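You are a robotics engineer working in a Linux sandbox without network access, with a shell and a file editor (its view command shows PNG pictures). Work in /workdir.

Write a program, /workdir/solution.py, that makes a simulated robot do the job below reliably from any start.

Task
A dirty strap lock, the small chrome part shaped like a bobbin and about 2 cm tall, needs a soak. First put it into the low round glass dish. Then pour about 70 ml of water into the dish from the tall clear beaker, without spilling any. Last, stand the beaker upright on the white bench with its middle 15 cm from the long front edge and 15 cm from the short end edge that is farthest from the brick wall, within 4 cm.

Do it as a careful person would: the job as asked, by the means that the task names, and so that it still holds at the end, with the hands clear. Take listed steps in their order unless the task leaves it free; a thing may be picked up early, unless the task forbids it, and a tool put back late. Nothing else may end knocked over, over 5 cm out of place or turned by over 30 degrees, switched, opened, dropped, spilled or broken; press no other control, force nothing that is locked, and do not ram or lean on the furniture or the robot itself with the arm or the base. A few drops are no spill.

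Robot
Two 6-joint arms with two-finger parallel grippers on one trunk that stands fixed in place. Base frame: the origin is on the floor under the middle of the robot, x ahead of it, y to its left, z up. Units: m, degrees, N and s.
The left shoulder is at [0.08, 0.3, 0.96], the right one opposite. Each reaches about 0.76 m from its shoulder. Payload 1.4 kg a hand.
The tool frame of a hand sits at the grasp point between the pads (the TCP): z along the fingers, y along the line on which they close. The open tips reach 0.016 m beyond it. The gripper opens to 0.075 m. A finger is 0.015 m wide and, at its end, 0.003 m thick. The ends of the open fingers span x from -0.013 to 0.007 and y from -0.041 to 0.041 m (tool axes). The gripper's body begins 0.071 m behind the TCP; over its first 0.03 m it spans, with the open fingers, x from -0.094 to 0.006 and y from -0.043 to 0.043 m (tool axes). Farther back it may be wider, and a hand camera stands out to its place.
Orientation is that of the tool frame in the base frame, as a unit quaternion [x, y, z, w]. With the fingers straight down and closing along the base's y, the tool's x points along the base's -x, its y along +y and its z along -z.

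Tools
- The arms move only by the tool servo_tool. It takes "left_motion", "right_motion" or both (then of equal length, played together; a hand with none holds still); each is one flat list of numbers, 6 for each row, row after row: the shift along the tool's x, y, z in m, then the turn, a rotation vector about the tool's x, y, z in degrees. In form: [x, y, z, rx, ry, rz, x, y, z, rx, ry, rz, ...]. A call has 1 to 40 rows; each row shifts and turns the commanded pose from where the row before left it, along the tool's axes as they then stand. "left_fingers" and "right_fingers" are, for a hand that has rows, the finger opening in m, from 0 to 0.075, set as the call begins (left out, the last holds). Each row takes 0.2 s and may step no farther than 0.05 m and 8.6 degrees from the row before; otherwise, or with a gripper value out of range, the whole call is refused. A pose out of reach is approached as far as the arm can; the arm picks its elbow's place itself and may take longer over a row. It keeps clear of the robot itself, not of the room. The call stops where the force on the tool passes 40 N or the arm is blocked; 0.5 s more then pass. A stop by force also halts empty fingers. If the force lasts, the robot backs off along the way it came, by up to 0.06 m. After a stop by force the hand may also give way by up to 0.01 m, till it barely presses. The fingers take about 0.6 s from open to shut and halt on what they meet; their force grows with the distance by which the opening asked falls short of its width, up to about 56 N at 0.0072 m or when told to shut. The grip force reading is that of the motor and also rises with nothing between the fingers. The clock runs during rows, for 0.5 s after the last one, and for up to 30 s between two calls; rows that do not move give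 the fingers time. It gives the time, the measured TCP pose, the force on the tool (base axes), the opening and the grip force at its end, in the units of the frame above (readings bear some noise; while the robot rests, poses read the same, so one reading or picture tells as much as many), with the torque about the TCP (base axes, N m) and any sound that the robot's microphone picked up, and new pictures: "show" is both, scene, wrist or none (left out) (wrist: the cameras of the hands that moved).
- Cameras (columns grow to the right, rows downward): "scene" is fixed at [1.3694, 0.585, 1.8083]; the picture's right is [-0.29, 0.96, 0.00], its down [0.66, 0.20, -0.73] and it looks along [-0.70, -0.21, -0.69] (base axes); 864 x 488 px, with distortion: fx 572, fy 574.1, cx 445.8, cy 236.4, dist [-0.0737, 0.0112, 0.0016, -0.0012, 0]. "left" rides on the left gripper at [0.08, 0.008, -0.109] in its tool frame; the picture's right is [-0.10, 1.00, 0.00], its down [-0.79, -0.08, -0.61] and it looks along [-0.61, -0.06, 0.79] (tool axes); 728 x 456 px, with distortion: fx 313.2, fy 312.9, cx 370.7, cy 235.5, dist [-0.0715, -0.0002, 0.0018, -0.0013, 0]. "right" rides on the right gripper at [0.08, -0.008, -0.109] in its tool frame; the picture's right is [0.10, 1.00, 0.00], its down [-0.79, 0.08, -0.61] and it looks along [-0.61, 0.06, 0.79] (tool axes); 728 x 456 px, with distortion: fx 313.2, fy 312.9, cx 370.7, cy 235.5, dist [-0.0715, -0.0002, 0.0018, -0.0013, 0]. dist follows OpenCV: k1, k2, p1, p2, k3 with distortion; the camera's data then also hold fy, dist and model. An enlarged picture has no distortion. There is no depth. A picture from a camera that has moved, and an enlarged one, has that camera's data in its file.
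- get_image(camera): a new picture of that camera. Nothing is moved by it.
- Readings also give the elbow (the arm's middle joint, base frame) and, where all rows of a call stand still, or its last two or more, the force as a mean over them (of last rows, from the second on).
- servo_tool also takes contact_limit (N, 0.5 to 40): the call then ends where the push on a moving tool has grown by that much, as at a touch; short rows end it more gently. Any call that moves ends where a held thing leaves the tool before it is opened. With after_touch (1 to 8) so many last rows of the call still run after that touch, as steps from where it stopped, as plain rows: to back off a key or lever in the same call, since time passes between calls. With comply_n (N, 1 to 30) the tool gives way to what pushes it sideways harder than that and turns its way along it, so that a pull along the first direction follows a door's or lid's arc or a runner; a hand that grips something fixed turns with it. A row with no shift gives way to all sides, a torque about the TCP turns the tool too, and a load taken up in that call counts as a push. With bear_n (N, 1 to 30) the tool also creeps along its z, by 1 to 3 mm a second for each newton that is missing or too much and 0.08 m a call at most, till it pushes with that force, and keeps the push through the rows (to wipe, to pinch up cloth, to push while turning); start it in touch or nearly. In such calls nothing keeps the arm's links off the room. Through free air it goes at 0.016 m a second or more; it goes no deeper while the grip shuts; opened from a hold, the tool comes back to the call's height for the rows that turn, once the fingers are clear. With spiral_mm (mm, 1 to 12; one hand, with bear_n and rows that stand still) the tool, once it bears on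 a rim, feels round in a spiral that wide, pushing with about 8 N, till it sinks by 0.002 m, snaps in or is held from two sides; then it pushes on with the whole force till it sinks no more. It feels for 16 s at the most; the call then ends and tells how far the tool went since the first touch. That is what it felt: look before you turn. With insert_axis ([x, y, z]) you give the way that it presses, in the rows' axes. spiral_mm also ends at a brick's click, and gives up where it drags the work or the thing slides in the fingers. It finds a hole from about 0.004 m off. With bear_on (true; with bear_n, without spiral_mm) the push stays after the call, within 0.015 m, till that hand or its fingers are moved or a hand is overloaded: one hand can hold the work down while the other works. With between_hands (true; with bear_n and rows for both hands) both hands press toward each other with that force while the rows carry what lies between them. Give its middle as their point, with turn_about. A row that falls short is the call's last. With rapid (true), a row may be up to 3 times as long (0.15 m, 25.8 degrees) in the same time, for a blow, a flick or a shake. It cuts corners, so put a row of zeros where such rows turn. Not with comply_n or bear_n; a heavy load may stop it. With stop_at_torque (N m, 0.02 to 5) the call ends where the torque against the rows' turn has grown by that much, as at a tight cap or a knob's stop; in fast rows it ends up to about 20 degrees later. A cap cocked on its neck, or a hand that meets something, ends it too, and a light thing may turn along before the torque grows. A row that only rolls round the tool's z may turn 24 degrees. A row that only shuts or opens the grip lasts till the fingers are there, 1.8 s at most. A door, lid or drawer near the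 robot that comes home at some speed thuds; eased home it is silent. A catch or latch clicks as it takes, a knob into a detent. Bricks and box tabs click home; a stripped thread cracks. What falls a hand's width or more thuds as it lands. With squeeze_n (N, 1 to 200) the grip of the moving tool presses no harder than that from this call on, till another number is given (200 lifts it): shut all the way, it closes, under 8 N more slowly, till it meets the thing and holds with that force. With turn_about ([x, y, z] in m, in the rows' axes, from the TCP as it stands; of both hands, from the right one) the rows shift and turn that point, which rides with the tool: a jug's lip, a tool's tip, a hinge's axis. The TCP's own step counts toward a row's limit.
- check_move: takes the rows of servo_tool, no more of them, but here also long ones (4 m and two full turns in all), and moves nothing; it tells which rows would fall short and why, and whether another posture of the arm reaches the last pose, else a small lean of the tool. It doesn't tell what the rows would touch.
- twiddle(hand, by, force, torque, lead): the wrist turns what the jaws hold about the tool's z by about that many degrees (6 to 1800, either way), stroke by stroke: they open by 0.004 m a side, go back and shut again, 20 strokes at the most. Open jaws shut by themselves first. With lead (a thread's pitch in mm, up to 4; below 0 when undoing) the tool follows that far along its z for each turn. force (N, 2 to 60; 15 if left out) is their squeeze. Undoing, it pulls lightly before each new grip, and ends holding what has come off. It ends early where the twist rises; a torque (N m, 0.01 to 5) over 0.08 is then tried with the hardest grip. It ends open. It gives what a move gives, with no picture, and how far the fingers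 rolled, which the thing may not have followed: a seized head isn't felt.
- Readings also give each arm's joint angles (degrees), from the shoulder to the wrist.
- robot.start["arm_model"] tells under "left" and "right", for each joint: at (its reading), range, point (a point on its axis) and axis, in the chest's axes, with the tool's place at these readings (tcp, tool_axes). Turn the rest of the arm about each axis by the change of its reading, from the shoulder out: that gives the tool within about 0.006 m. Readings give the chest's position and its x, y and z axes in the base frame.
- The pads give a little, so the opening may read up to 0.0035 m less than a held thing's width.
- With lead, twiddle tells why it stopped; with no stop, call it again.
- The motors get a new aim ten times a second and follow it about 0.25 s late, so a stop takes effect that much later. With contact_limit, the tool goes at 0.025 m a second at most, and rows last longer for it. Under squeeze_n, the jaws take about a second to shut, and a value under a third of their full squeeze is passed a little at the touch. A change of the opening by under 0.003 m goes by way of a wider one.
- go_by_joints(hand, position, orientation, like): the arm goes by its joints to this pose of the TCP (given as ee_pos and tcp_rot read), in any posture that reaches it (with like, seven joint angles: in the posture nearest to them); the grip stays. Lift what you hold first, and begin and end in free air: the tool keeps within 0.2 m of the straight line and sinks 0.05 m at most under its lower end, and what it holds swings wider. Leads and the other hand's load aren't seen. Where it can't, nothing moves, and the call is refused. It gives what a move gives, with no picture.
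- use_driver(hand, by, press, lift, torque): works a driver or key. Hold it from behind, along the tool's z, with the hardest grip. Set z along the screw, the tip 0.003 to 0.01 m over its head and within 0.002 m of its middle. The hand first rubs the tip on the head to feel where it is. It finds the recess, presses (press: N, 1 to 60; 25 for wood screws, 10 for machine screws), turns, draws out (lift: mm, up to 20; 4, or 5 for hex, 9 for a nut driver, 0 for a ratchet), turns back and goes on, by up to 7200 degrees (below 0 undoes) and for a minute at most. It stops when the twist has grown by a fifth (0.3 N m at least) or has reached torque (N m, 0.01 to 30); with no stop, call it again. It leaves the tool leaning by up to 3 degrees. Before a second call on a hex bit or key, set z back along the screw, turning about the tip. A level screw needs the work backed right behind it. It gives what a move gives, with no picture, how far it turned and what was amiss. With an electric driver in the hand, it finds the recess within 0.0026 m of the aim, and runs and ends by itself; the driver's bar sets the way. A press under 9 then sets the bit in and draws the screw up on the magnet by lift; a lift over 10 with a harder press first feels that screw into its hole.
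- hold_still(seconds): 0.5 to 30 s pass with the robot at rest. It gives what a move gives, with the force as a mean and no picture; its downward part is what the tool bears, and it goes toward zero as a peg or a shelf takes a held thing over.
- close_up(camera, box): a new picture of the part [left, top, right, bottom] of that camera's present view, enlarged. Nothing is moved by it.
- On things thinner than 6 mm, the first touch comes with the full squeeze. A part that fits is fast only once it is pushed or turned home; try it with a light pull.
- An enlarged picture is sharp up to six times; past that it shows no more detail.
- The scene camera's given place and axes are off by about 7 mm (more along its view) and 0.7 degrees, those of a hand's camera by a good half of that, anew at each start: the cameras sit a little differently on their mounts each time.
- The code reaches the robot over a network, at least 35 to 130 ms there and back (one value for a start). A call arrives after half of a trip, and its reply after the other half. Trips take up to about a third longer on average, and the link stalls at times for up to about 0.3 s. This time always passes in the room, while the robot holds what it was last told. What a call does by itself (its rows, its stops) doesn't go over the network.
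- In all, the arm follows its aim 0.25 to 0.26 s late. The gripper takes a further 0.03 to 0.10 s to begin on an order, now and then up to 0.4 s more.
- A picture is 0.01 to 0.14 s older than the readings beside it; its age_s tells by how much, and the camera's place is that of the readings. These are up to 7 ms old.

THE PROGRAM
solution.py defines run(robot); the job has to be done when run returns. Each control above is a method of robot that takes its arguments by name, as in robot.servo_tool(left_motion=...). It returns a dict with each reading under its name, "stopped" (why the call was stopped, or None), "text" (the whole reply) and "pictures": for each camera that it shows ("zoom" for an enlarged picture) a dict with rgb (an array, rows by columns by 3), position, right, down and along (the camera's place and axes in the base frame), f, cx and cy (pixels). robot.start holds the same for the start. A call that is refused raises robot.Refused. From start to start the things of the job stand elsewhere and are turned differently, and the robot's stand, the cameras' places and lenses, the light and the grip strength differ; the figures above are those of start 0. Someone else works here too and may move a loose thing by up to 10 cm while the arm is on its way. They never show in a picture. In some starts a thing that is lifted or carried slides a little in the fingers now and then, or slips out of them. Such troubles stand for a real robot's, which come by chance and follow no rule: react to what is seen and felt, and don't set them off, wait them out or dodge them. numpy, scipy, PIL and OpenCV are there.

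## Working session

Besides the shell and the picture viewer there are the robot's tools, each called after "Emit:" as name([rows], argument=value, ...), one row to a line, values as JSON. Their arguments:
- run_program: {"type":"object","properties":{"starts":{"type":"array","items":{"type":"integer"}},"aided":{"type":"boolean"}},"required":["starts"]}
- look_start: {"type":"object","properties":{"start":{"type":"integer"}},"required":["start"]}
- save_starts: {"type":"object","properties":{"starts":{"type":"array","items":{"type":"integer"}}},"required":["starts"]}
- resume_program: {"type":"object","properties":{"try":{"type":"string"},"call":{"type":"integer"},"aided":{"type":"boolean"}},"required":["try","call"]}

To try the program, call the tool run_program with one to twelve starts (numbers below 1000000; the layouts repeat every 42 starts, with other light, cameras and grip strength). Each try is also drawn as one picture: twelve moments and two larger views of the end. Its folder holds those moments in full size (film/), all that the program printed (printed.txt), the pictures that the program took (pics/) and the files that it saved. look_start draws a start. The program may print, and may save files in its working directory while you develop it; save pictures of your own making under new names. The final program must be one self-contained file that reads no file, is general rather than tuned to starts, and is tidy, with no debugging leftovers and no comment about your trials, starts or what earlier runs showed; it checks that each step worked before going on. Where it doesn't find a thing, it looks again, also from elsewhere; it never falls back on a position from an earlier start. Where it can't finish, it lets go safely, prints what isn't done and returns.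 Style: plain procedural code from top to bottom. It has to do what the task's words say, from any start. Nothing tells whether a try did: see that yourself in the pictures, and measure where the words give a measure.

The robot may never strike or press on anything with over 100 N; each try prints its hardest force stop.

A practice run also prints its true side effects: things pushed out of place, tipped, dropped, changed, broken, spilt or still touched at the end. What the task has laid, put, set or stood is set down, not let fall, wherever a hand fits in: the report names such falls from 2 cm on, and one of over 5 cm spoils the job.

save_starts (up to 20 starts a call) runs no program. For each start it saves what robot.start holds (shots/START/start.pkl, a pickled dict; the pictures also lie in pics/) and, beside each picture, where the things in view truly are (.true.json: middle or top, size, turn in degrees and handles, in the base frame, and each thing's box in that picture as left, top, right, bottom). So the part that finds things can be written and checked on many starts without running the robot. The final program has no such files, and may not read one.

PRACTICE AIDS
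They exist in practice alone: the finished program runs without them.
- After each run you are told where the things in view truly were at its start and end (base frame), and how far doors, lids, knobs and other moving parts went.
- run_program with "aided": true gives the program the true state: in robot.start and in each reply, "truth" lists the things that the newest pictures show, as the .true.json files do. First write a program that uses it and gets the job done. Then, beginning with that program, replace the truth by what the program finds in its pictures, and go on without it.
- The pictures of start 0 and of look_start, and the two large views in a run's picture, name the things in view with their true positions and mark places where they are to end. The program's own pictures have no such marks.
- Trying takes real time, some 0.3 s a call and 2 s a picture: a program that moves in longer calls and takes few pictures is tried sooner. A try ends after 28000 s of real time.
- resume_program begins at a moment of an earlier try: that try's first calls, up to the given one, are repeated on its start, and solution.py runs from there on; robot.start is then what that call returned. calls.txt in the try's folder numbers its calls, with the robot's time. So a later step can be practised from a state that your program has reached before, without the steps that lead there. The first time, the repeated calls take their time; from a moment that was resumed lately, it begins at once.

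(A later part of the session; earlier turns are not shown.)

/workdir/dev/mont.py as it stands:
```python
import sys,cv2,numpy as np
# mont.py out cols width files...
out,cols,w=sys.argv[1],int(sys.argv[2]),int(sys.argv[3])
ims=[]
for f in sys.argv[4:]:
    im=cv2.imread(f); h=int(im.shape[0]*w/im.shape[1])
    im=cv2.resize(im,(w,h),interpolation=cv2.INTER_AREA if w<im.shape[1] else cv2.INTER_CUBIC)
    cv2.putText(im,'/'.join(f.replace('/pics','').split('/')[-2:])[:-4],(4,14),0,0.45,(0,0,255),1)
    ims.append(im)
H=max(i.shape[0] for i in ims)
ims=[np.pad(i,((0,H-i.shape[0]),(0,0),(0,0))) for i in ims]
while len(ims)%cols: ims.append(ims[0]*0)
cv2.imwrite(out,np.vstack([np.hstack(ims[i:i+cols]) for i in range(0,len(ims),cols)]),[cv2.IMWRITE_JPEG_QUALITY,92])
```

```bash
cd /workdir; for s in 115 116 118 123 124 125; do echo == $s; grep -B1 -E "HOOK drop" runs/027_start$s/log.txt | cut -c1-170; done; echo; awk '$1>125 && $1<345' runs/027_start118/log.txt | grep -v -E "scene (beaker|dish)|shift|route .* \[0\.[ 0-9]* 0\. *\]" | cut -c1-160; awk '$1>150 && $1<162' runs/027_start118/trace.txt | cut -c1-200
```

```text
== 115
100.7 route left [0.2 1.8] 1.8 [[48, 19, 98], [49, 14, 98], [49, 8, 99], [49, 3, 102], [49, -1, 103]]
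105.2 HOOK drop [495.7  76.  971.2]
== 116
84.1 route left [0. 2.] 2.0 [[49, 19, 98], [53, 13, 98], [54, 10, 99], [55, 8, 101], [59, 4, 103]]
88.0 HOOK drop [549.5  96.5 967.5]
== 118
84.0 route left [0.  1.8] 1.8 [[56, 12, 98], [55, 8, 98], [54, 4, 100], [54, 2, 101], [54, -3, 103]]
86.7 HOOK drop [551.9  75.6 960. ]
== 123
84.3 route left [0.3 1.7] 1.7 [[51, 15, 98], [51, 15, 99], [52, 15, 101], [54, 15, 102], [56, 15, 103]]
87.1 HOOK drop [528.4 149.  991.9]
== 124
87.3 route left [0.1 1.7] 1.7 [[46, 21, 98], [46, 21, 99], [48, 21, 101], [50, 21, 102], [52, 20, 103]]
89.8 HOOK drop [476.2 207.8 975.2]
== 125
87.9 route left [0. 2.] 2.0 [[56, 20, 98], [57, 20, 100], [58, 20, 100], [60, 21, 102], [63, 21, 103]]
90.4 HOOK drop [577.9 200.8 977.3]

131.5 aside 0.7 0.7 [71.3  2.8 94. ]
131.5 choose strap lock 1.5 left [-6.   0.  22.5] 48 None
137.6 #38 left strap lock 0.51/1.00 d [-10.9 -13.5  -2.9] lean 96.9
142.0 #41 left strap lock 0.45/1.00 d [0.3 7.2 4.8] lean 92.0
145.5 #42 left strap lock 0.49/1.00 d [ 0.8  2.5 -0.8] lean 97.0
156.8 choose strap lock 0.9 left [-6.   0.  16.5] 48 None
156.8 route left [0.1 2. ] 2.0 [[57, 7, 97], [55, 5, 99], [54, 3, 100], [54, 1, 101], [54, -3, 103]]
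158.7 !! stopped in row 1 (left hand): the held thing left the tool; the commanded pose is now the measured one
158.7 RETRY the left arm stopped short (stopped in row 1 (left hand): the held thing left the tool; the commanded pose is now the measured one)
170.0 #49 scene strap lock 0.19/1.00 NO d [-18.8  14.1  -5.4] lean 0.0
170.0 #50 scene strap lock 0.52/1.00 d [-23.8  17.4  -9.8] lean 97.0
170.0 route left [0.  0.5] 0.5 [[30, 39, 110], [31, 35, 112], [31, 31, 113], [32, 28, 115], [32, 28, 116]]
177.7 #51 left strap lock 0.37/1.00 d [-25.1 -10.9   0.7] lean 2.6
177.7 #52 left strap lock 0.53/1.00 d [-13.8 -16.2 -11.1] lean 97.9
189.5 aside 0.7 0.7 [71.3  2.8 94. ]
189.5 choose strap lock 1.5 left [-6.   0.  22.5] 48 None
195.2 #53 left strap lock 0.54/1.00 d [-10.5 -14.   -2.9] lean 96.5
199.6 #56 left strap lock 0.49/1.00 d [ 5.1  2.4 -0.3] lean 96.7
203.2 #57 left strap lock 0.57/1.00 d [-3.2  7.7  4. ] lean 97.8
217.3 choose strap lock 0.9 left [-6.   0.  16.5] 48 None
217.3 route left [0.1 2. ] 2.0 [[54, 9, 97], [54, 6, 98], [54, 4, 100], [54, 1, 102], [54, -3, 103]]
224.7 #63 left dish 0.77/1.00 d [0.4 1.3 2.2] lean 0.9
237.9 #66 scene strap lock 0.24/1.00 NO d [13.4  0.7 -4.9] lean 0.2
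237.9 #67 scene strap lock 0.64/1.00 d [ 13.2 -10.4  13. ] lean 101.4
237.9 choose beaker 8.6 left [-4.  0. 86.] 14 [ 54.6 -20.2  94. ]
237.9 route left [0.  0.4] 0.4 [[31, 39, 110], [39, 29, 109], [46, 22, 109], [53, 14, 108], [59, 8, 109]]
248.3 #68 left beaker 0.71/1.00 d [-6.4 -4.8 -2.3] lean 0.9
253.2 #71 left beaker 0.62/1.00 d [-0.1  5.4  3.3] lean 1.1
256.6 #72 left beaker 0.58/1.00 d [1.  3.9 0.2] lean 0.2
264.6 #74 left beaker 0.58/0.77 d [ 0.9 -0.1 -0.2] lean 0.4
264.6   grip [-5.  -0.2 86.1] [-0.  -0.3  0. ]
264.6 choose beaker 7.1 left [-5.  -0.2 86.1] 14 [ 54.6 -20.2  94. ]
267.9 !! stopped in row 10 (left hand): the held thing left the tool; the commanded pose is now the measured one
267.9 RETRY the left arm stopped short (stopped in row 10 (left hand): the held thing left the tool; the commanded pose is now the measured one)
275.5 route left [7.9 0. ] 7.9 [[57, 2, 116], [41, 24, 109], [40, 25, 109], [32, 38, 109], [32, 39, 110]]
281.8 guesses [[0.69, -0.01], [0.54, -0.07], [0.66, -0.03], [0.79, -0.15], [0.83, -0.14], [0.81, -0.15], [0.83, 0.02], [0.87, -0.04]]
281.8 choose beaker 9.0 left [-4.  0. 86.] 14 [ 54.6 -20.2  94. ]
281.8 route left [0.  0.8] 0.8 [[30, 39, 110], [39, 26, 110], [47, 16, 109], [54, 8, 108], [57, 4, 109]]
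289.5 #78 left beaker 0.68/1.00 d [-12.1  -4.5   1.7] lean 1.4
296.0 #81 left beaker 0.66/1.00 d [-0.9  5.4  4.1] lean 1.0
298.6 #82 left beaker 0.62/0.98 d [-0.1  1.  -0.6] lean 0.3
307.6 #84 left beaker 0.63/0.75 d [ 1.1  0.2 -1. ] lean 0.3
307.6   grip [-4.9 -0.6 87. ] [-0.1  0.  -0. ]
307.6 choose beaker 6.9 left [-4.9 -0.6 87. ] 14 [ 54.6 -20.2  94. ]
307.6 route left [0.2 0.1] 4.7 [[68, -1, 104], [66, -8, 106], [60, -15, 105], [55, -20, 105], [54, -20, 105]]
311.0 !! stopped in row 9 (left hand): the held thing left the tool; the commanded pose is now the measured one
311.0 RETRY the left arm stopped short (stopped in row 9 (left hand): the held thing left the tool; the commanded pose is now the measured one)
318.6 route left [5.6 0. ] 5.6 [[55, -1, 115], [38, 22, 109], [36, 30, 110], [33, 37, 110], [32, 39, 110]]
324.4 choose beaker 6.0 right [-3.  0. 75.] 21 None
324.4 route right [0. 1.] 1.0 [[30, -41, 110], [45, -26, 109], [50, -19, 107], [55, -13, 108], [56, -12, 108]]
330.4 #87 right beaker 0.63/1.00 d [-14.7 -18.4   1.8] lean 1.6
335.5 #88 right beaker 0.50/1.00 d [-0.4 -0.   4.3] lean 0.9
338.1 #89 right beaker 0.51/1.00 d [-1.3  0.7 -0.8] lean 0.3
151.2 left [566.7  67.3 964.5] e=[ 1.2 -0.   0.3] r=[-0.  -0.1  0.3] gap=0.0397 g=0.1 q=[-25.  35.  70.  31.  -0.  -1.]
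154.4 left [569.3  65.3 966.4] e=[ 3.8 -2.   2.2] r=[-0.4 -0.8 -0. ] gap=0.0147 g=20.7 q=[-25.  35.  70.  31.   0.  -1.]
156.0 left [559.1  70.9 977.9] e=[-0.   0.7 -4.3] r=[ 0.1  0.9 -0.1] gap=0.0147 g=20.6 q=[-24.  34.  69.  35.   0.  -1.]
156.8 left [559.4  70.  983.5] e=[ 0.3 -0.2  1.3] r=[-0.   0.2 -0.2] gap=0.015 g=0.1 q=[-25.  33.  69.  35.   0.  -1.]
158.7 left [559.3  70.3 984.4] e=[ 24.8  98.6 -50.3] r=[ 2.7  5.1 10.6] gap=0.0001 g=14.5 q=[-25.  33.  69.  34.   0.  -1.] stopped in row 1 (left hand): the held thing left the tool; the commanded po
160.1 left [559.5  70.7 984.6] e=[0.2 0.4 0.2] r=[ 0.1 -0.   0.1] gap=0.0001 g=14.2 q=[-24.  33.  69.  34.   0.  -1.]
```

```bash
cd /workdir; awk '$1>256 && $1<272' runs/027_start118/trace.txt | cut -c1-130; awk '$1>298 && $1<314' runs/027_start118/trace.txt | cut -c1-130; for s in 116 123 124 125; do echo == $s; grep -E "gap=0.0(6[0-9]*|7[0-2][0-9]*) g=[23]" runs/027_start$s/trace.txt | sed -n '1,8p' | cut -c1-130; echo ...; grep -E "gap=0.0(6[0-9]*|7[0-2][0-9]*) g=[23]" runs/027_start$s/trace.txt | tail -8 | cut -c1-130; done
```

```text
256.6 left [ 665.3   39.9 1039.8] e=[ 2.4 -0.5  0.2] r=[-0.2 -0.5  0.1] gap=0.0745 g=0.1 q=[-24.  38.  74. -10.  -2.   2.]
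259.9 left [ 696.8   31.7 1037.8] e=[0.7 0.9 1. ] r=[ 0.1  0.1 -0.2] gap=0.0745 g=0.1 q=[-23.  47.  58.  -3.  -1.   2.]
261.9 left [ 696.8   31.7 1038.3] e=[0.7 0.9 1.5] r=[-0.  -0.  -0.1] gap=0.0696 g=36.0 q=[-23.  47.  58.  -3.  -1.   2.]
263.7 left [ 691.9   34.5 1047.4] e=[ 2.2  1.  -7.4] r=[ 0.4  0.6 -0.3] gap=0.0696 g=36.4 q=[-23.  46.  58.  -1.  -1.   2.]
264.6 left [ 690.8   34.9 1056.3] e=[1.1 1.4 1.5] r=[ 0.1  0.  -0.2] gap=0.0696 g=35.3 q=[-23.  45.  58.  -0.  -1.   2.]
267.9 left [ 665.5  -38.3 1105.5] e=[15.2 20.3 37. ] r=[-2.4 -4.3  1.1] gap=0.0295 g=0.0 q=[-30.  47.  48.   2.  -1.   2.] stopped
269.3 left [ 665.9  -37.8 1105.7] e=[0.4 0.5 0.2] r=[-0.1  0.   0.1] gap=0.0 g=42.9 q=[-29.  46.  48.   2.  -1.   2.]
271.5 left [ 665.7  -38.  1105.7] e=[0.2 0.3 0.2] r=[-0.1  0.   0.1] gap=0.0749 g=0.1 q=[-30.  46.  48.   2.  -1.   2.]
298.6 left [ 649.3    2.6 1042.9] e=[ 1.9 -0.3  2.2] r=[-0.1 -0.4  0.1] gap=0.0749 g=0.0 q=[-27.  38.  72.  -9.  -2.   2.]
302.0 left [ 678.3  -10.5 1038.6] e=[-0.5  1.2  1.4] r=[ 0.  -0.2  0. ] gap=0.0749 g=0.0 q=[-27.  48.  58.  -3.  -2.   2.]
304.2 left [ 678.5  -10.4 1039.3] e=[-0.3  1.3  2.1] r=[ 0.2 -0.1  0.2] gap=0.0694 g=34.0 q=[-27.  48.  57.  -2.  -2.   2.]
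306.0 left [ 675.9   -8.1 1049. ] e=[ 3.4  0.5 -6.2] r=[0.5 0.5 0.2] gap=0.0694 g=33.8 q=[-27.  47.  56.   1.  -2.   2.]
306.8 left [ 673.6   -7.1 1061.6] e=[1.1 1.5 6.4] r=[-0.  -0.6  0.2] gap=0.0694 g=33.9 q=[-27.  46.  56.   0.  -2.   2.]
307.6 left [ 672.5   -7.3 1055.5] e=[0.  1.3 0.3] r=[ 0.1 -0.  -0.1] gap=0.0694 g=33.1 q=[-27.  45.  57.   0.  -2.   2.]
311.0 left [ 645.   -73.9 1097.6] e=[37.5 45.8 30.1] r=[-2.5 -3.6  3.2] gap=0.0306 g=0.0 q=[-33.  47.  49.   2.  -3.   1.] stopped
312.4 left [ 645.6  -73.2 1097. ] e=[ 0.6  0.7 -0.6] r=[0. 0. 0.] gap=0.0001 g=23.5 q=[-33.  47.  49.   2.  -3.   1.]
== 116
194.6 left [ 593.9  298.3 1035.1] e=[0.9 1.  1.7] r=[ 0.1  0.1 -0.2] gap=0.0699 g=34.7 q=[ -2.  12. 108. -13.  -5.   5.]
196.2 left [ 585.9  298.2 1049.9] e=[-0.1  0.8 -1.5] r=[ 0.2  0.3 -0.2] gap=0.0699 g=34.8 q=[ -2.  10. 107.  -9.  -5.   5.]
200.4 left [ 611.2  189.4 1051.6] e=[-0.5 -0.9  1. ] r=[-0.1  0.1  0. ] gap=0.0699 g=34.6 q=[-8. 18. 97. -7. 13. 10.]
204.2 left [ 626.4  126.3 1062.8] e=[-0.7  0.   3.7] r=[ 0.1 -0.4  0.5] gap=0.0699 g=35.1 q=[-9. 29. 78.  4. 36. 19.]
205.8 left [ 627.   126.1 1058.1] e=[-0.1 -0.2 -1. ] r=[ 0.2 -0.  -0.1] gap=0.0699 g=34.8 q=[-8. 29. 78.  4. 37. 19.]
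214.3 left [ 618.3   95.1 1060.5] e=[-1.  -1.   2.5] r=[-0.3 -0.4 -0.3] gap=0.0699 g=34.6 q=[-21.  30.  69.  23.   9.  50.]
215.1 left [ 619.6   94.7 1056.9] e=[ 0.3 -1.4 -1.1] r=[ 0.2 -0.  -0.2] gap=0.0699 g=34.9 q=[-21.  30.  68.  23.   8.  50.]
219.2 left [ 611.5   66.3 1054.1] e=[-1.3 -0.8  3.5] r=[-0.3 -0.  -0.3] gap=0.0699 g=35.4 q=[-28.  34.  63.  28.  -7.  58.]
...
266.4 left [ 625.4  117.3 1064.8] e=[-1.6  0.2  1.8] r=[-0.2 -0.1 -0. ] gap=0.0696 g=33.8 q=[-10.  30.  73.  11.  35.  20.]
279.3 left [ 515.6   84.9 1056.7] e=[ 1.4 -2.8  1.3] r=[-0.  -0.6 -0.2] gap=0.0696 g=34.1 q=[-20.   7. 107.  -3.  22.  15.]
283.2 left [ 493.6  -28.6 1062.8] e=[ 0.8 -1.5  6.4] r=[-0.5 -1.2  0. ] gap=0.0696 g=34.9 q=[-38.  13.  99.  -4.   1.   7.]
288.9 left [ 571.  -127.8 1068. ] e=[-0.9 -2.3 12. ] r=[-1.2 -1.4 -0.1] gap=0.0696 g=33.9 q=[-42.  44.  52.  12.  -6.   4.]
290.2 left [ 571.4 -125.8 1057.6] e=[-0.5 -0.3  1.6] r=[-0.1 -0.   0.3] gap=0.0696 g=33.8 q=[-42.  44.  52.  13.  -6.   4.]
292.3 left [ 575.2 -129.4 1040.7] e=[ 1.1 -2.2  3.7] r=[-0.5 -0.5  0.3] gap=0.0696 g=33.8 q=[-42.  44.  57.   7.  -6.   4.]
293.1 left [ 576.  -130.9 1039.4] e=[ 1.9 -3.7  4.4] r=[-1.1 -1.1  0.3] gap=0.0696 g=34.2 q=[-42.  45.  58.   5.  -6.   4.]
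294.0 left [ 577.1 -130.8 1038.6] e=[ 3.  -3.6  5.6] r=[-1.2 -1.2  0.3] gap=0.0696 g=33.7 q=[-42.  45.  58.   4.  -6.   4.]
== 123
185.9 left [ 569.8  349.1 1019.5] e=[ 0.4 -0.5  1.4] r=[ 0.4 -0.3  0.2] gap=0.0702 g=35.5 q=[  5.   9. 111.  -9.  -1.   0.]
187.6 left [ 562.3  348.2 1036.3] e=[-0.2 -0.7  0.2] r=[0.4 0.3 0.2] gap=0.0702 g=35.8 q=[  5.   7. 110.  -5.  -1.   0.]
191.5 left [ 578.5  281.4 1039.5] e=[-0.6 -1.4  1.1] r=[-0.1  0.2  0.1] gap=0.0702 g=35.6 q=[  4.  12. 103.  -1.  23.  10.]
194.9 left [ 590.3  229.7 1046.6] e=[-0.5 -0.6  1.5] r=[0.3 0.1 0.4] gap=0.0701 g=35.8 q=[ 3. 20. 88. 10. 41. 21.]
204.3 left [ 583.   194.2 1046.9] e=[-1.3 -2.1  4. ] r=[-0.5 -0.2 -0. ] gap=0.0702 g=35.4 q=[-12.  19.  82.  26.   9.  45.]
205.0 left [ 584.2  195.1 1042.7] e=[-0.1 -1.2 -0.2] r=[ 0.3  0.  -0.2] gap=0.0701 g=36.2 q=[-12.  20.  82.  26.   9.  46.]
208.9 left [ 578.6  168.5 1032.3] e=[-1.5 -2.  -1.8] r=[-0.   0.5 -0.3] gap=0.0702 g=35.4 q=[-20.  22.  81.  28.  -7.  52.]
209.6 left [ 579.1  169.1 1032.4] e=[-1.  -1.4 -1.7] r=[ 0.   0.5 -0.2] gap=0.0701 g=35.7 q=[-20.  22.  81.  28.  -7.  53.]
...
288.8 left [ 516.1   15.7 1045.3] e=[ 0.7 -2.9  6.7] r=[-0.7 -1.  -0.2] gap=0.0701 g=35.0 q=[-29.  14. 100.  -3.   9.   3.]
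294.5 left [ 582.5 -114.1 1049.7] e=[-0.7 -3.1 10.8] r=[-0.8 -1.2 -0.1] gap=0.0701 g=34.9 q=[-38.  45.  52.  14.   0.  -0.]
296.0 left [ 583.5 -113.  1044.5] e=[ 0.3 -2.   5.6] r=[-0.4 -0.6  0.1] gap=0.0701 g=35.1 q=[-38.  46.  52.  14.   0.  -1.]
296.8 left [ 584.1 -112.3 1043.8] e=[ 0.9 -1.3  4.9] r=[-0.4 -0.4  0.3] gap=0.0701 g=34.8 q=[-38.  46.  52.  14.   0.  -1.]
297.5 left [ 583.3 -111.7 1039. ] e=[ 0.1 -0.7  0.1] r=[0.1 0.1 0.2] gap=0.0701 g=35.3 q=[-38.  46.  52.  14.   0.  -1.]
299.5 left [ 587.9 -115.3 1025.3] e=[ 2.3 -2.4  5.3] r=[-0.7 -1.   0.3] gap=0.0701 g=35.2 q=[-38.  46.  57.   8.   0.  -1.]
300.2 left [ 589.5 -117.1 1024.9] e=[ 3.9 -4.2  6.9] r=[-1.5 -1.9  0.1] gap=0.0698 g=35.1 q=[-38.  46.  58.   5.   0.  -1.]
301.1 left [ 590.3 -117.3 1023.9] e=[ 4.7 -4.4  7.9] r=[-1.7 -2.2  0.2] gap=0.0698 g=34.7 q=[-38.  46.  58.   5.   0.  -1.]
== 124
192.1 left [ 586.7  320.2 1000.9] e=[-0.1 -0.1 -1.6] r=[-0.1  0.3 -0. ] gap=0.069 g=37.1 q=[  3.  16. 101.   2.   2.  -2.]
193.7 left [ 579.   319.3 1017.1] e=[-0.8 -0.7 -3.4] r=[-0.1  0.3 -0. ] gap=0.069 g=37.1 q=[  3.  14. 100.   6.   2.  -2.]
197.2 left [ 575.3  303.4 1020.8] e=[-1.5  0.6 -0. ] r=[-0.   0.1  0.1] gap=0.069 g=37.6 q=[ 6. 15. 97.  9. 21. 10.]
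200.5 left [ 574.3  297.4 1025.8] e=[-1.4  0.4  0.7] r=[0.  0.1 0.1] gap=0.069 g=37.4 q=[10. 21. 86. 23. 40. 26.]
210.7 left [ 572.8  270.1 1033.6] e=[-1.8 -0.6  4.5] r=[-0.1 -0.4 -0. ] gap=0.069 g=37.5 q=[-5. 20. 80. 34.  4. 44.]
211.5 left [ 573.4  270.6 1029.9] e=[-1.2 -0.1  0.8] r=[ 0.1  0.  -0.1] gap=0.069 g=37.1 q=[-5. 20. 80. 34.  4. 44.]
215.6 left [ 574.   246.9 1023.3] e=[-0.4 -0.4  1.9] r=[-0.4 -0.1 -0.3] gap=0.069 g=37.8 q=[-13.  23.  80.  34. -12.  50.]
218.6 left [ 574.6  246.9 1021.1] e=[ 0.1 -0.9 -0.5] r=[-0.4 -0.1 -0. ] gap=0.069 g=37.4 q=[-13.  23.  80.  33. -12.  50.]
...
304.8 left [ 488.5   57.  1002.3] e=[ 0.1 -0.7  6.3] r=[-0.4 -1.2 -0.1] gap=0.069 g=36.6 q=[-29.   8. 113.  -4.   2.  -1.]
330.9 right [ 490.7   59.3 1010. ] e=[-0.5  0.5 -0.7] r=[-0.1 -0.2 -0.3] gap=0.0681 g=35.5 q=[40. 22. 91.  4.  2.  0.]
332.6 right [ 485.6   55.4 1025.6] e=[-0.2  1.  -3.1] r=[-0.3 -0.  -0.2] gap=0.0681 g=36.0 q=[40. 20. 90.  7.  2.  0.]
336.1 right [ 531.7  -30.  1025. ] e=[ 0.4 -0.5 -3.3] r=[-0.4 -0.2  0.1] gap=0.0681 g=35.0 q=[30. 18. 94.  6.  1. -0.]
339.7 right [ 578.1 -113.3 1028.2] e=[-0.2  0.4  0. ] r=[-0.2 -0.1  0.4] gap=0.0681 g=35.2 q=[20. 20. 91.  7.  0. -1.]
342.7 right [ 582.4 -112.9 1010.2] e=[-1.  -0.8 -0.6] r=[ 0.1 -0.2  0.1] gap=0.0681 g=35.8 q=[20. 21. 93.  4.  0. -1.]
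343.5 right [ 582.9 -113.4 1008. ] e=[-0.5 -1.3 -0.8] r=[-0.1 -0.2  0.2] gap=0.0681 g=35.6 q=[20. 21. 93.  3.  0. -1.]
344.3 right [ 582.9 -113.2 1007.6] e=[-0.5 -1.1  0.8] r=[-0.1 -0.2  0.3] gap=0.0681 g=35.4 q=[20. 21. 93.  3.  0. -1.]
== 125
169.0 left [ 633.3  364.8 1020.2] e=[-0.2  0.7 -0.7] r=[-0.   0.4 -0.1] gap=0.0696 g=34.5 q=[ 6. 23. 94. -6. -0.  1.]
170.6 left [ 626.6  364.  1036.1] e=[ 0.1  0.7 -2.8] r=[-0.   0.4 -0.1] gap=0.0696 g=33.8 q=[ 6. 21. 93. -3. -0.  1.]
174.2 left [ 649.4  339.  1042.8] e=[-0.8  1.2  1.9] r=[ 0.  -0.2  0.1] gap=0.0696 g=33.5 q=[ 8. 26. 84.  2. 19.  8.]
177.3 left [ 655.   331.8 1046.7] e=[-0.6  0.8  1.6] r=[-0.  -0.1  0.3] gap=0.0696 g=34.3 q=[12. 34. 70. 13. 39. 19.]
186.9 left [ 655.1  295.5 1049.7] e=[-0.7 -0.1  3.1] r=[-0.4 -0.2  0.1] gap=0.0696 g=33.9 q=[-1. 35. 59. 33.  8. 46.]
187.8 left [ 656.1  294.8 1045.7] e=[ 0.3 -0.8 -0.9] r=[0.1 0.1 0.3] gap=0.0696 g=34.5 q=[-2. 35. 59. 33.  7. 46.]
191.8 left [ 657.8  265.8 1038.5] e=[ 0.4 -1.7  1.9] r=[-0.3 -0.1 -0. ] gap=0.0696 g=33.9 q=[-9. 38. 56. 35. -7. 54.]
192.6 left [ 658.   266.3 1038.6] e=[ 0.6 -1.2  2. ] r=[-0.3 -0.2 -0.1] gap=0.0696 g=33.4 q=[-9. 38. 57. 35. -7. 54.]
...
271.7 left [ 554.9  166.9 1044.9] e=[ 1.2 -1.4  5.7] r=[-0.  -1.   0.2] gap=0.0689 g=35.0 q=[ -9.   9. 106.  -4.  20.   9.]
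275.6 left [ 591.3   54.1 1048.1] e=[ 1.  -1.1  8.6] r=[-0.4 -1.3  0.1] gap=0.0689 g=34.8 q=[-23.  23.  88.  -2.   8.   4.]
280.2 left [ 630.1  -58.  1051.9] e=[ 1.  -0.3 12.4] r=[-0.8 -1.1  0. ] gap=0.0686 g=33.4 q=[-32.  46.  51.  12.  -0.   1.]
281.9 left [ 630.1  -58.2 1046.7] e=[ 1.  -0.5  7.2] r=[-0.7 -0.8  0.3] gap=0.0686 g=32.7 q=[-32.  46.  51.  12.  -1.   0.]
282.8 left [ 629.4  -58.4 1041.5] e=[ 0.3 -0.7  2. ] r=[-0.4 -0.2  0.3] gap=0.0686 g=33.9 q=[-32.  47.  51.  12.  -1.   0.]
284.8 left [ 631.4  -60.7 1022.6] e=[-0.1 -1.2  3.1] r=[-0.4 -0.5  0. ] gap=0.0686 g=33.4 q=[-32.  49.  50.  14.  -0.   0.]
285.7 left [ 633.3  -63.  1021.6] e=[ 1.8 -3.5  4.1] r=[-0.9 -1.2  0. ] gap=0.0686 g=33.0 q=[-32.  49.  50.  12.  -0.   0.]
286.5 left [ 634.4  -63.2 1021.3] e=[ 2.9 -3.7  5.8] r=[-1.1 -1.6  0. ] gap=0.0686 g=32.8 q=[-32.  49.  51.  11.  -0.   0.]
```

```bash
cd /workdir; grep -B4 -A4 "out of reach" runs/027_start118/trace.txt runs/026_start122/trace.txt -h | cut -c1-150; grep -B3 -A22 "RETRY the left hand doesn't see" runs/027_start123/log.txt | cut -c1-140
```

```text
445.6 right [ 625.7 -270.5 1042.8] e=[0.7 0.1 0.5] r=[ 0.1  0.1 -0.2] gap=0.0691 g=30.6 q=[ 4. 20. 91.  1.  3. -2.]
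447.8 right [ 630.6 -271.2 1027.3] e=[ 0.9 -0.1  3.9] r=[ 0.  -0.7 -0.2] gap=0.0691 g=31.0 q=[ 4. 22. 93. -3.  2. -2.]
448.6 right [ 630.9 -269.9 1026.1] e=[1.2 1.2 4.7] r=[ 0.2 -0.8  0. ] gap=0.0691 g=30.8 q=[ 4. 22. 94. -4.  2. -2.]
449.5 right [ 630.9 -270.7 1025.9] e=[1.2 0.4 6.5] r=[ 0.2 -0.7  0.1] gap=0.0691 g=30.9 q=[ 4. 22. 94. -4.  2. -2.]
450.9 right [ 631. -270. 1027.] e=[1.3 1.1 7.6] r=[ 0.3 -0.8  0.1] gap=0.0752 g=0.1 q=[ 4. 22. 94. -4.  2. -2.] right hand out of reach, approached as
452.8 right [ 631. -270. 1027.] e=[0. 0. 0.] r=[0. 0. 0.] gap=0.0752 g=0.1 q=[ 4. 22. 94. -4.  2. -2.]
456.8 right [ 498.6 -276.9 1064.3] e=[ -2.5   1.1 -26.6] r=[0.3 0.1 0.2] gap=0.0752 g=0.0 q=[ 4.  8. 86. 42.  2. -2.]
459.8 right [ 299.1 -388.6 1082.8] e=[ -5.2   0.3 -27.2] r=[-0.2 -0.1  0.2] gap=0.0752 g=0.1 q=[-18. -33. 114.  52.   3.  -1.]
--
353.1 right [ 479.9 -210.4 1038.1] e=[0.8 0.3 0.7] r=[ 0.3 -0.1 -0.1] gap=0.0696 g=31.9 q=[ 13.  -8. 120.   4.   3.  -1.]
355.1 right [ 483.  -209.4 1021.3] e=[-0.3  0.8  1.9] r=[ 0.1 -0.4  0.1] gap=0.0696 g=32.0 q=[ 13.  -6. 123.  -1.   2.  -1.]
355.9 right [ 483.5 -209.4 1020.7] e=[0.2 0.8 3.3] r=[ 0.2 -0.6  0.2] gap=0.0696 g=32.5 q=[ 13.  -6. 123.  -1.   2.  -1.]
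356.9 right [ 484.1 -209.3 1020. ] e=[0.8 0.9 4.6] r=[ 0.3 -1.   0.1] gap=0.0696 g=31.9 q=[ 13.  -6. 124.  -2.   2.  -1.]
358.1 right [ 484.4 -208.9 1021.1] e=[1.1 1.3 5.7] r=[ 0.3 -1.2  0.2] gap=0.0749 g=0.2 q=[ 13.  -6. 124.  -2.   2.  -1.] right hand out of reach, appr
359.9 right [ 484.4 -208.9 1021. ] e=[ 0.   0.  -0.1] r=[0. 0. 0.] gap=0.0749 g=0.1 q=[ 13.  -6. 124.  -2.   2.  -1.]
363.9 right [ 351.7 -237.  1063.4] e=[ -5.4  -0.1 -21.6] r=[ 0.3  0.5 -0.1] gap=0.0749 g=0.1 q=[ 13. -19. 108.  51.   2.  -0.]
366.3 right [ 297.1 -389.8 1091.1] e=[ -7.2  -0.9 -18.9] r=[-0.1 -0.   0.1] gap=0.0749 g=0.1 q=[-19. -32. 111.  54.   2.  -1.]
108.5 #32 scene beaker 0.74/1.00 d [ 2.1 -0.8  3.2] lean 0.8
108.5 #33 scene dish 0.76/1.00 d [-1.1 -0.  -1.8] lean 0.4
112.5 #34 left strap lock 0.12/0.99 NO d [ 5.2 16.3 21.2] lean 1.4
112.5 RETRY the left hand doesn't see the strap lock where it was
118.6 route left [0. 0.] 0.0 [[39, 17, 107], [38, 22, 108], [35, 29, 108], [33, 34, 109], [31, 41, 111]]
121.8 #35 scene beaker 0.77/1.00 d [ 0.7 -0.2  1.2] lean 0.8
121.8 #36 scene dish 0.78/1.00 d [-0.8 -0.  -1.3] lean 0.5
121.8 #37 scene strap lock 0.18/1.00 NO d [ 29.6  18.2 -22.3] lean 0.2
121.8 #38 scene strap lock 0.22/1.00 NO d [ 23.1  13.3 -22.1] lean 103.2
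121.8 guesses [[0.51, 0.08], [0.53, 0.15], [0.49, 0.08]]
121.8 #39 scene strap lock 0.61/1.00 d [-26.    0.6 -21.7] lean 0.4
121.8 aside 0.7 0.7 [57.5 36.4 94. ]
121.8 choose strap lock 0.9 left [-6.   0.  22.5] 48 None
121.8 route left [0. 0.] 0.0 [[31, 40, 111], [33, 34, 110], [35, 27, 109], [37, 21, 108], [38, 14, 107]]
133.2 #40 left strap lock 0.76/1.00 d [ 0.3 -4.7 -0.5] lean 1.3
133.2   shift left [ -3.3 -17.3  -2.7] twist [ 0.3  0.9 -0.2]
133.2 #41 scene beaker 0.74/1.00 d [ 2.3 -0.8  3.3] lean 0.8
133.2 #42 scene dish 0.77/1.00 d [-0.6 -0.  -1. ] lean 0.6
138.8 #43 left strap lock 0.82/1.00 d [-1.7  0.5  3.5] lean 1.3
138.8   shift left [ -5.  -16.8   0.9] twist [ 0.3  0.9 -0.2]
142.9 #44 left strap lock 0.79/1.00 d [-0.4  0.4  0.9] lean 0.9
142.9   shift left [ -5.4 -16.3   1.7] twist [ 0.3  0.9 -0.2]
142.9 #45 scene beaker 0.76/1.00 d [ 1.1 -0.4  2. ] lean 0.8
142.9 #46 scene dish 0.71/1.00 d [ 1. -0.  2.] lean 0.4
152.7 choose strap lock 0.4 left [-6.   0.  22.5] 48 None
152.7 #47 scene beaker 0.76/1.00 d [ 1.7 -0.6  2.5] lean 0.8
```

```bash
cd /workdir; python dev/mont.py dev/m.jpg 5 400 runs/027_*/pour.jpg runs/027_*/end.jpg
```

```text
(no output)
```

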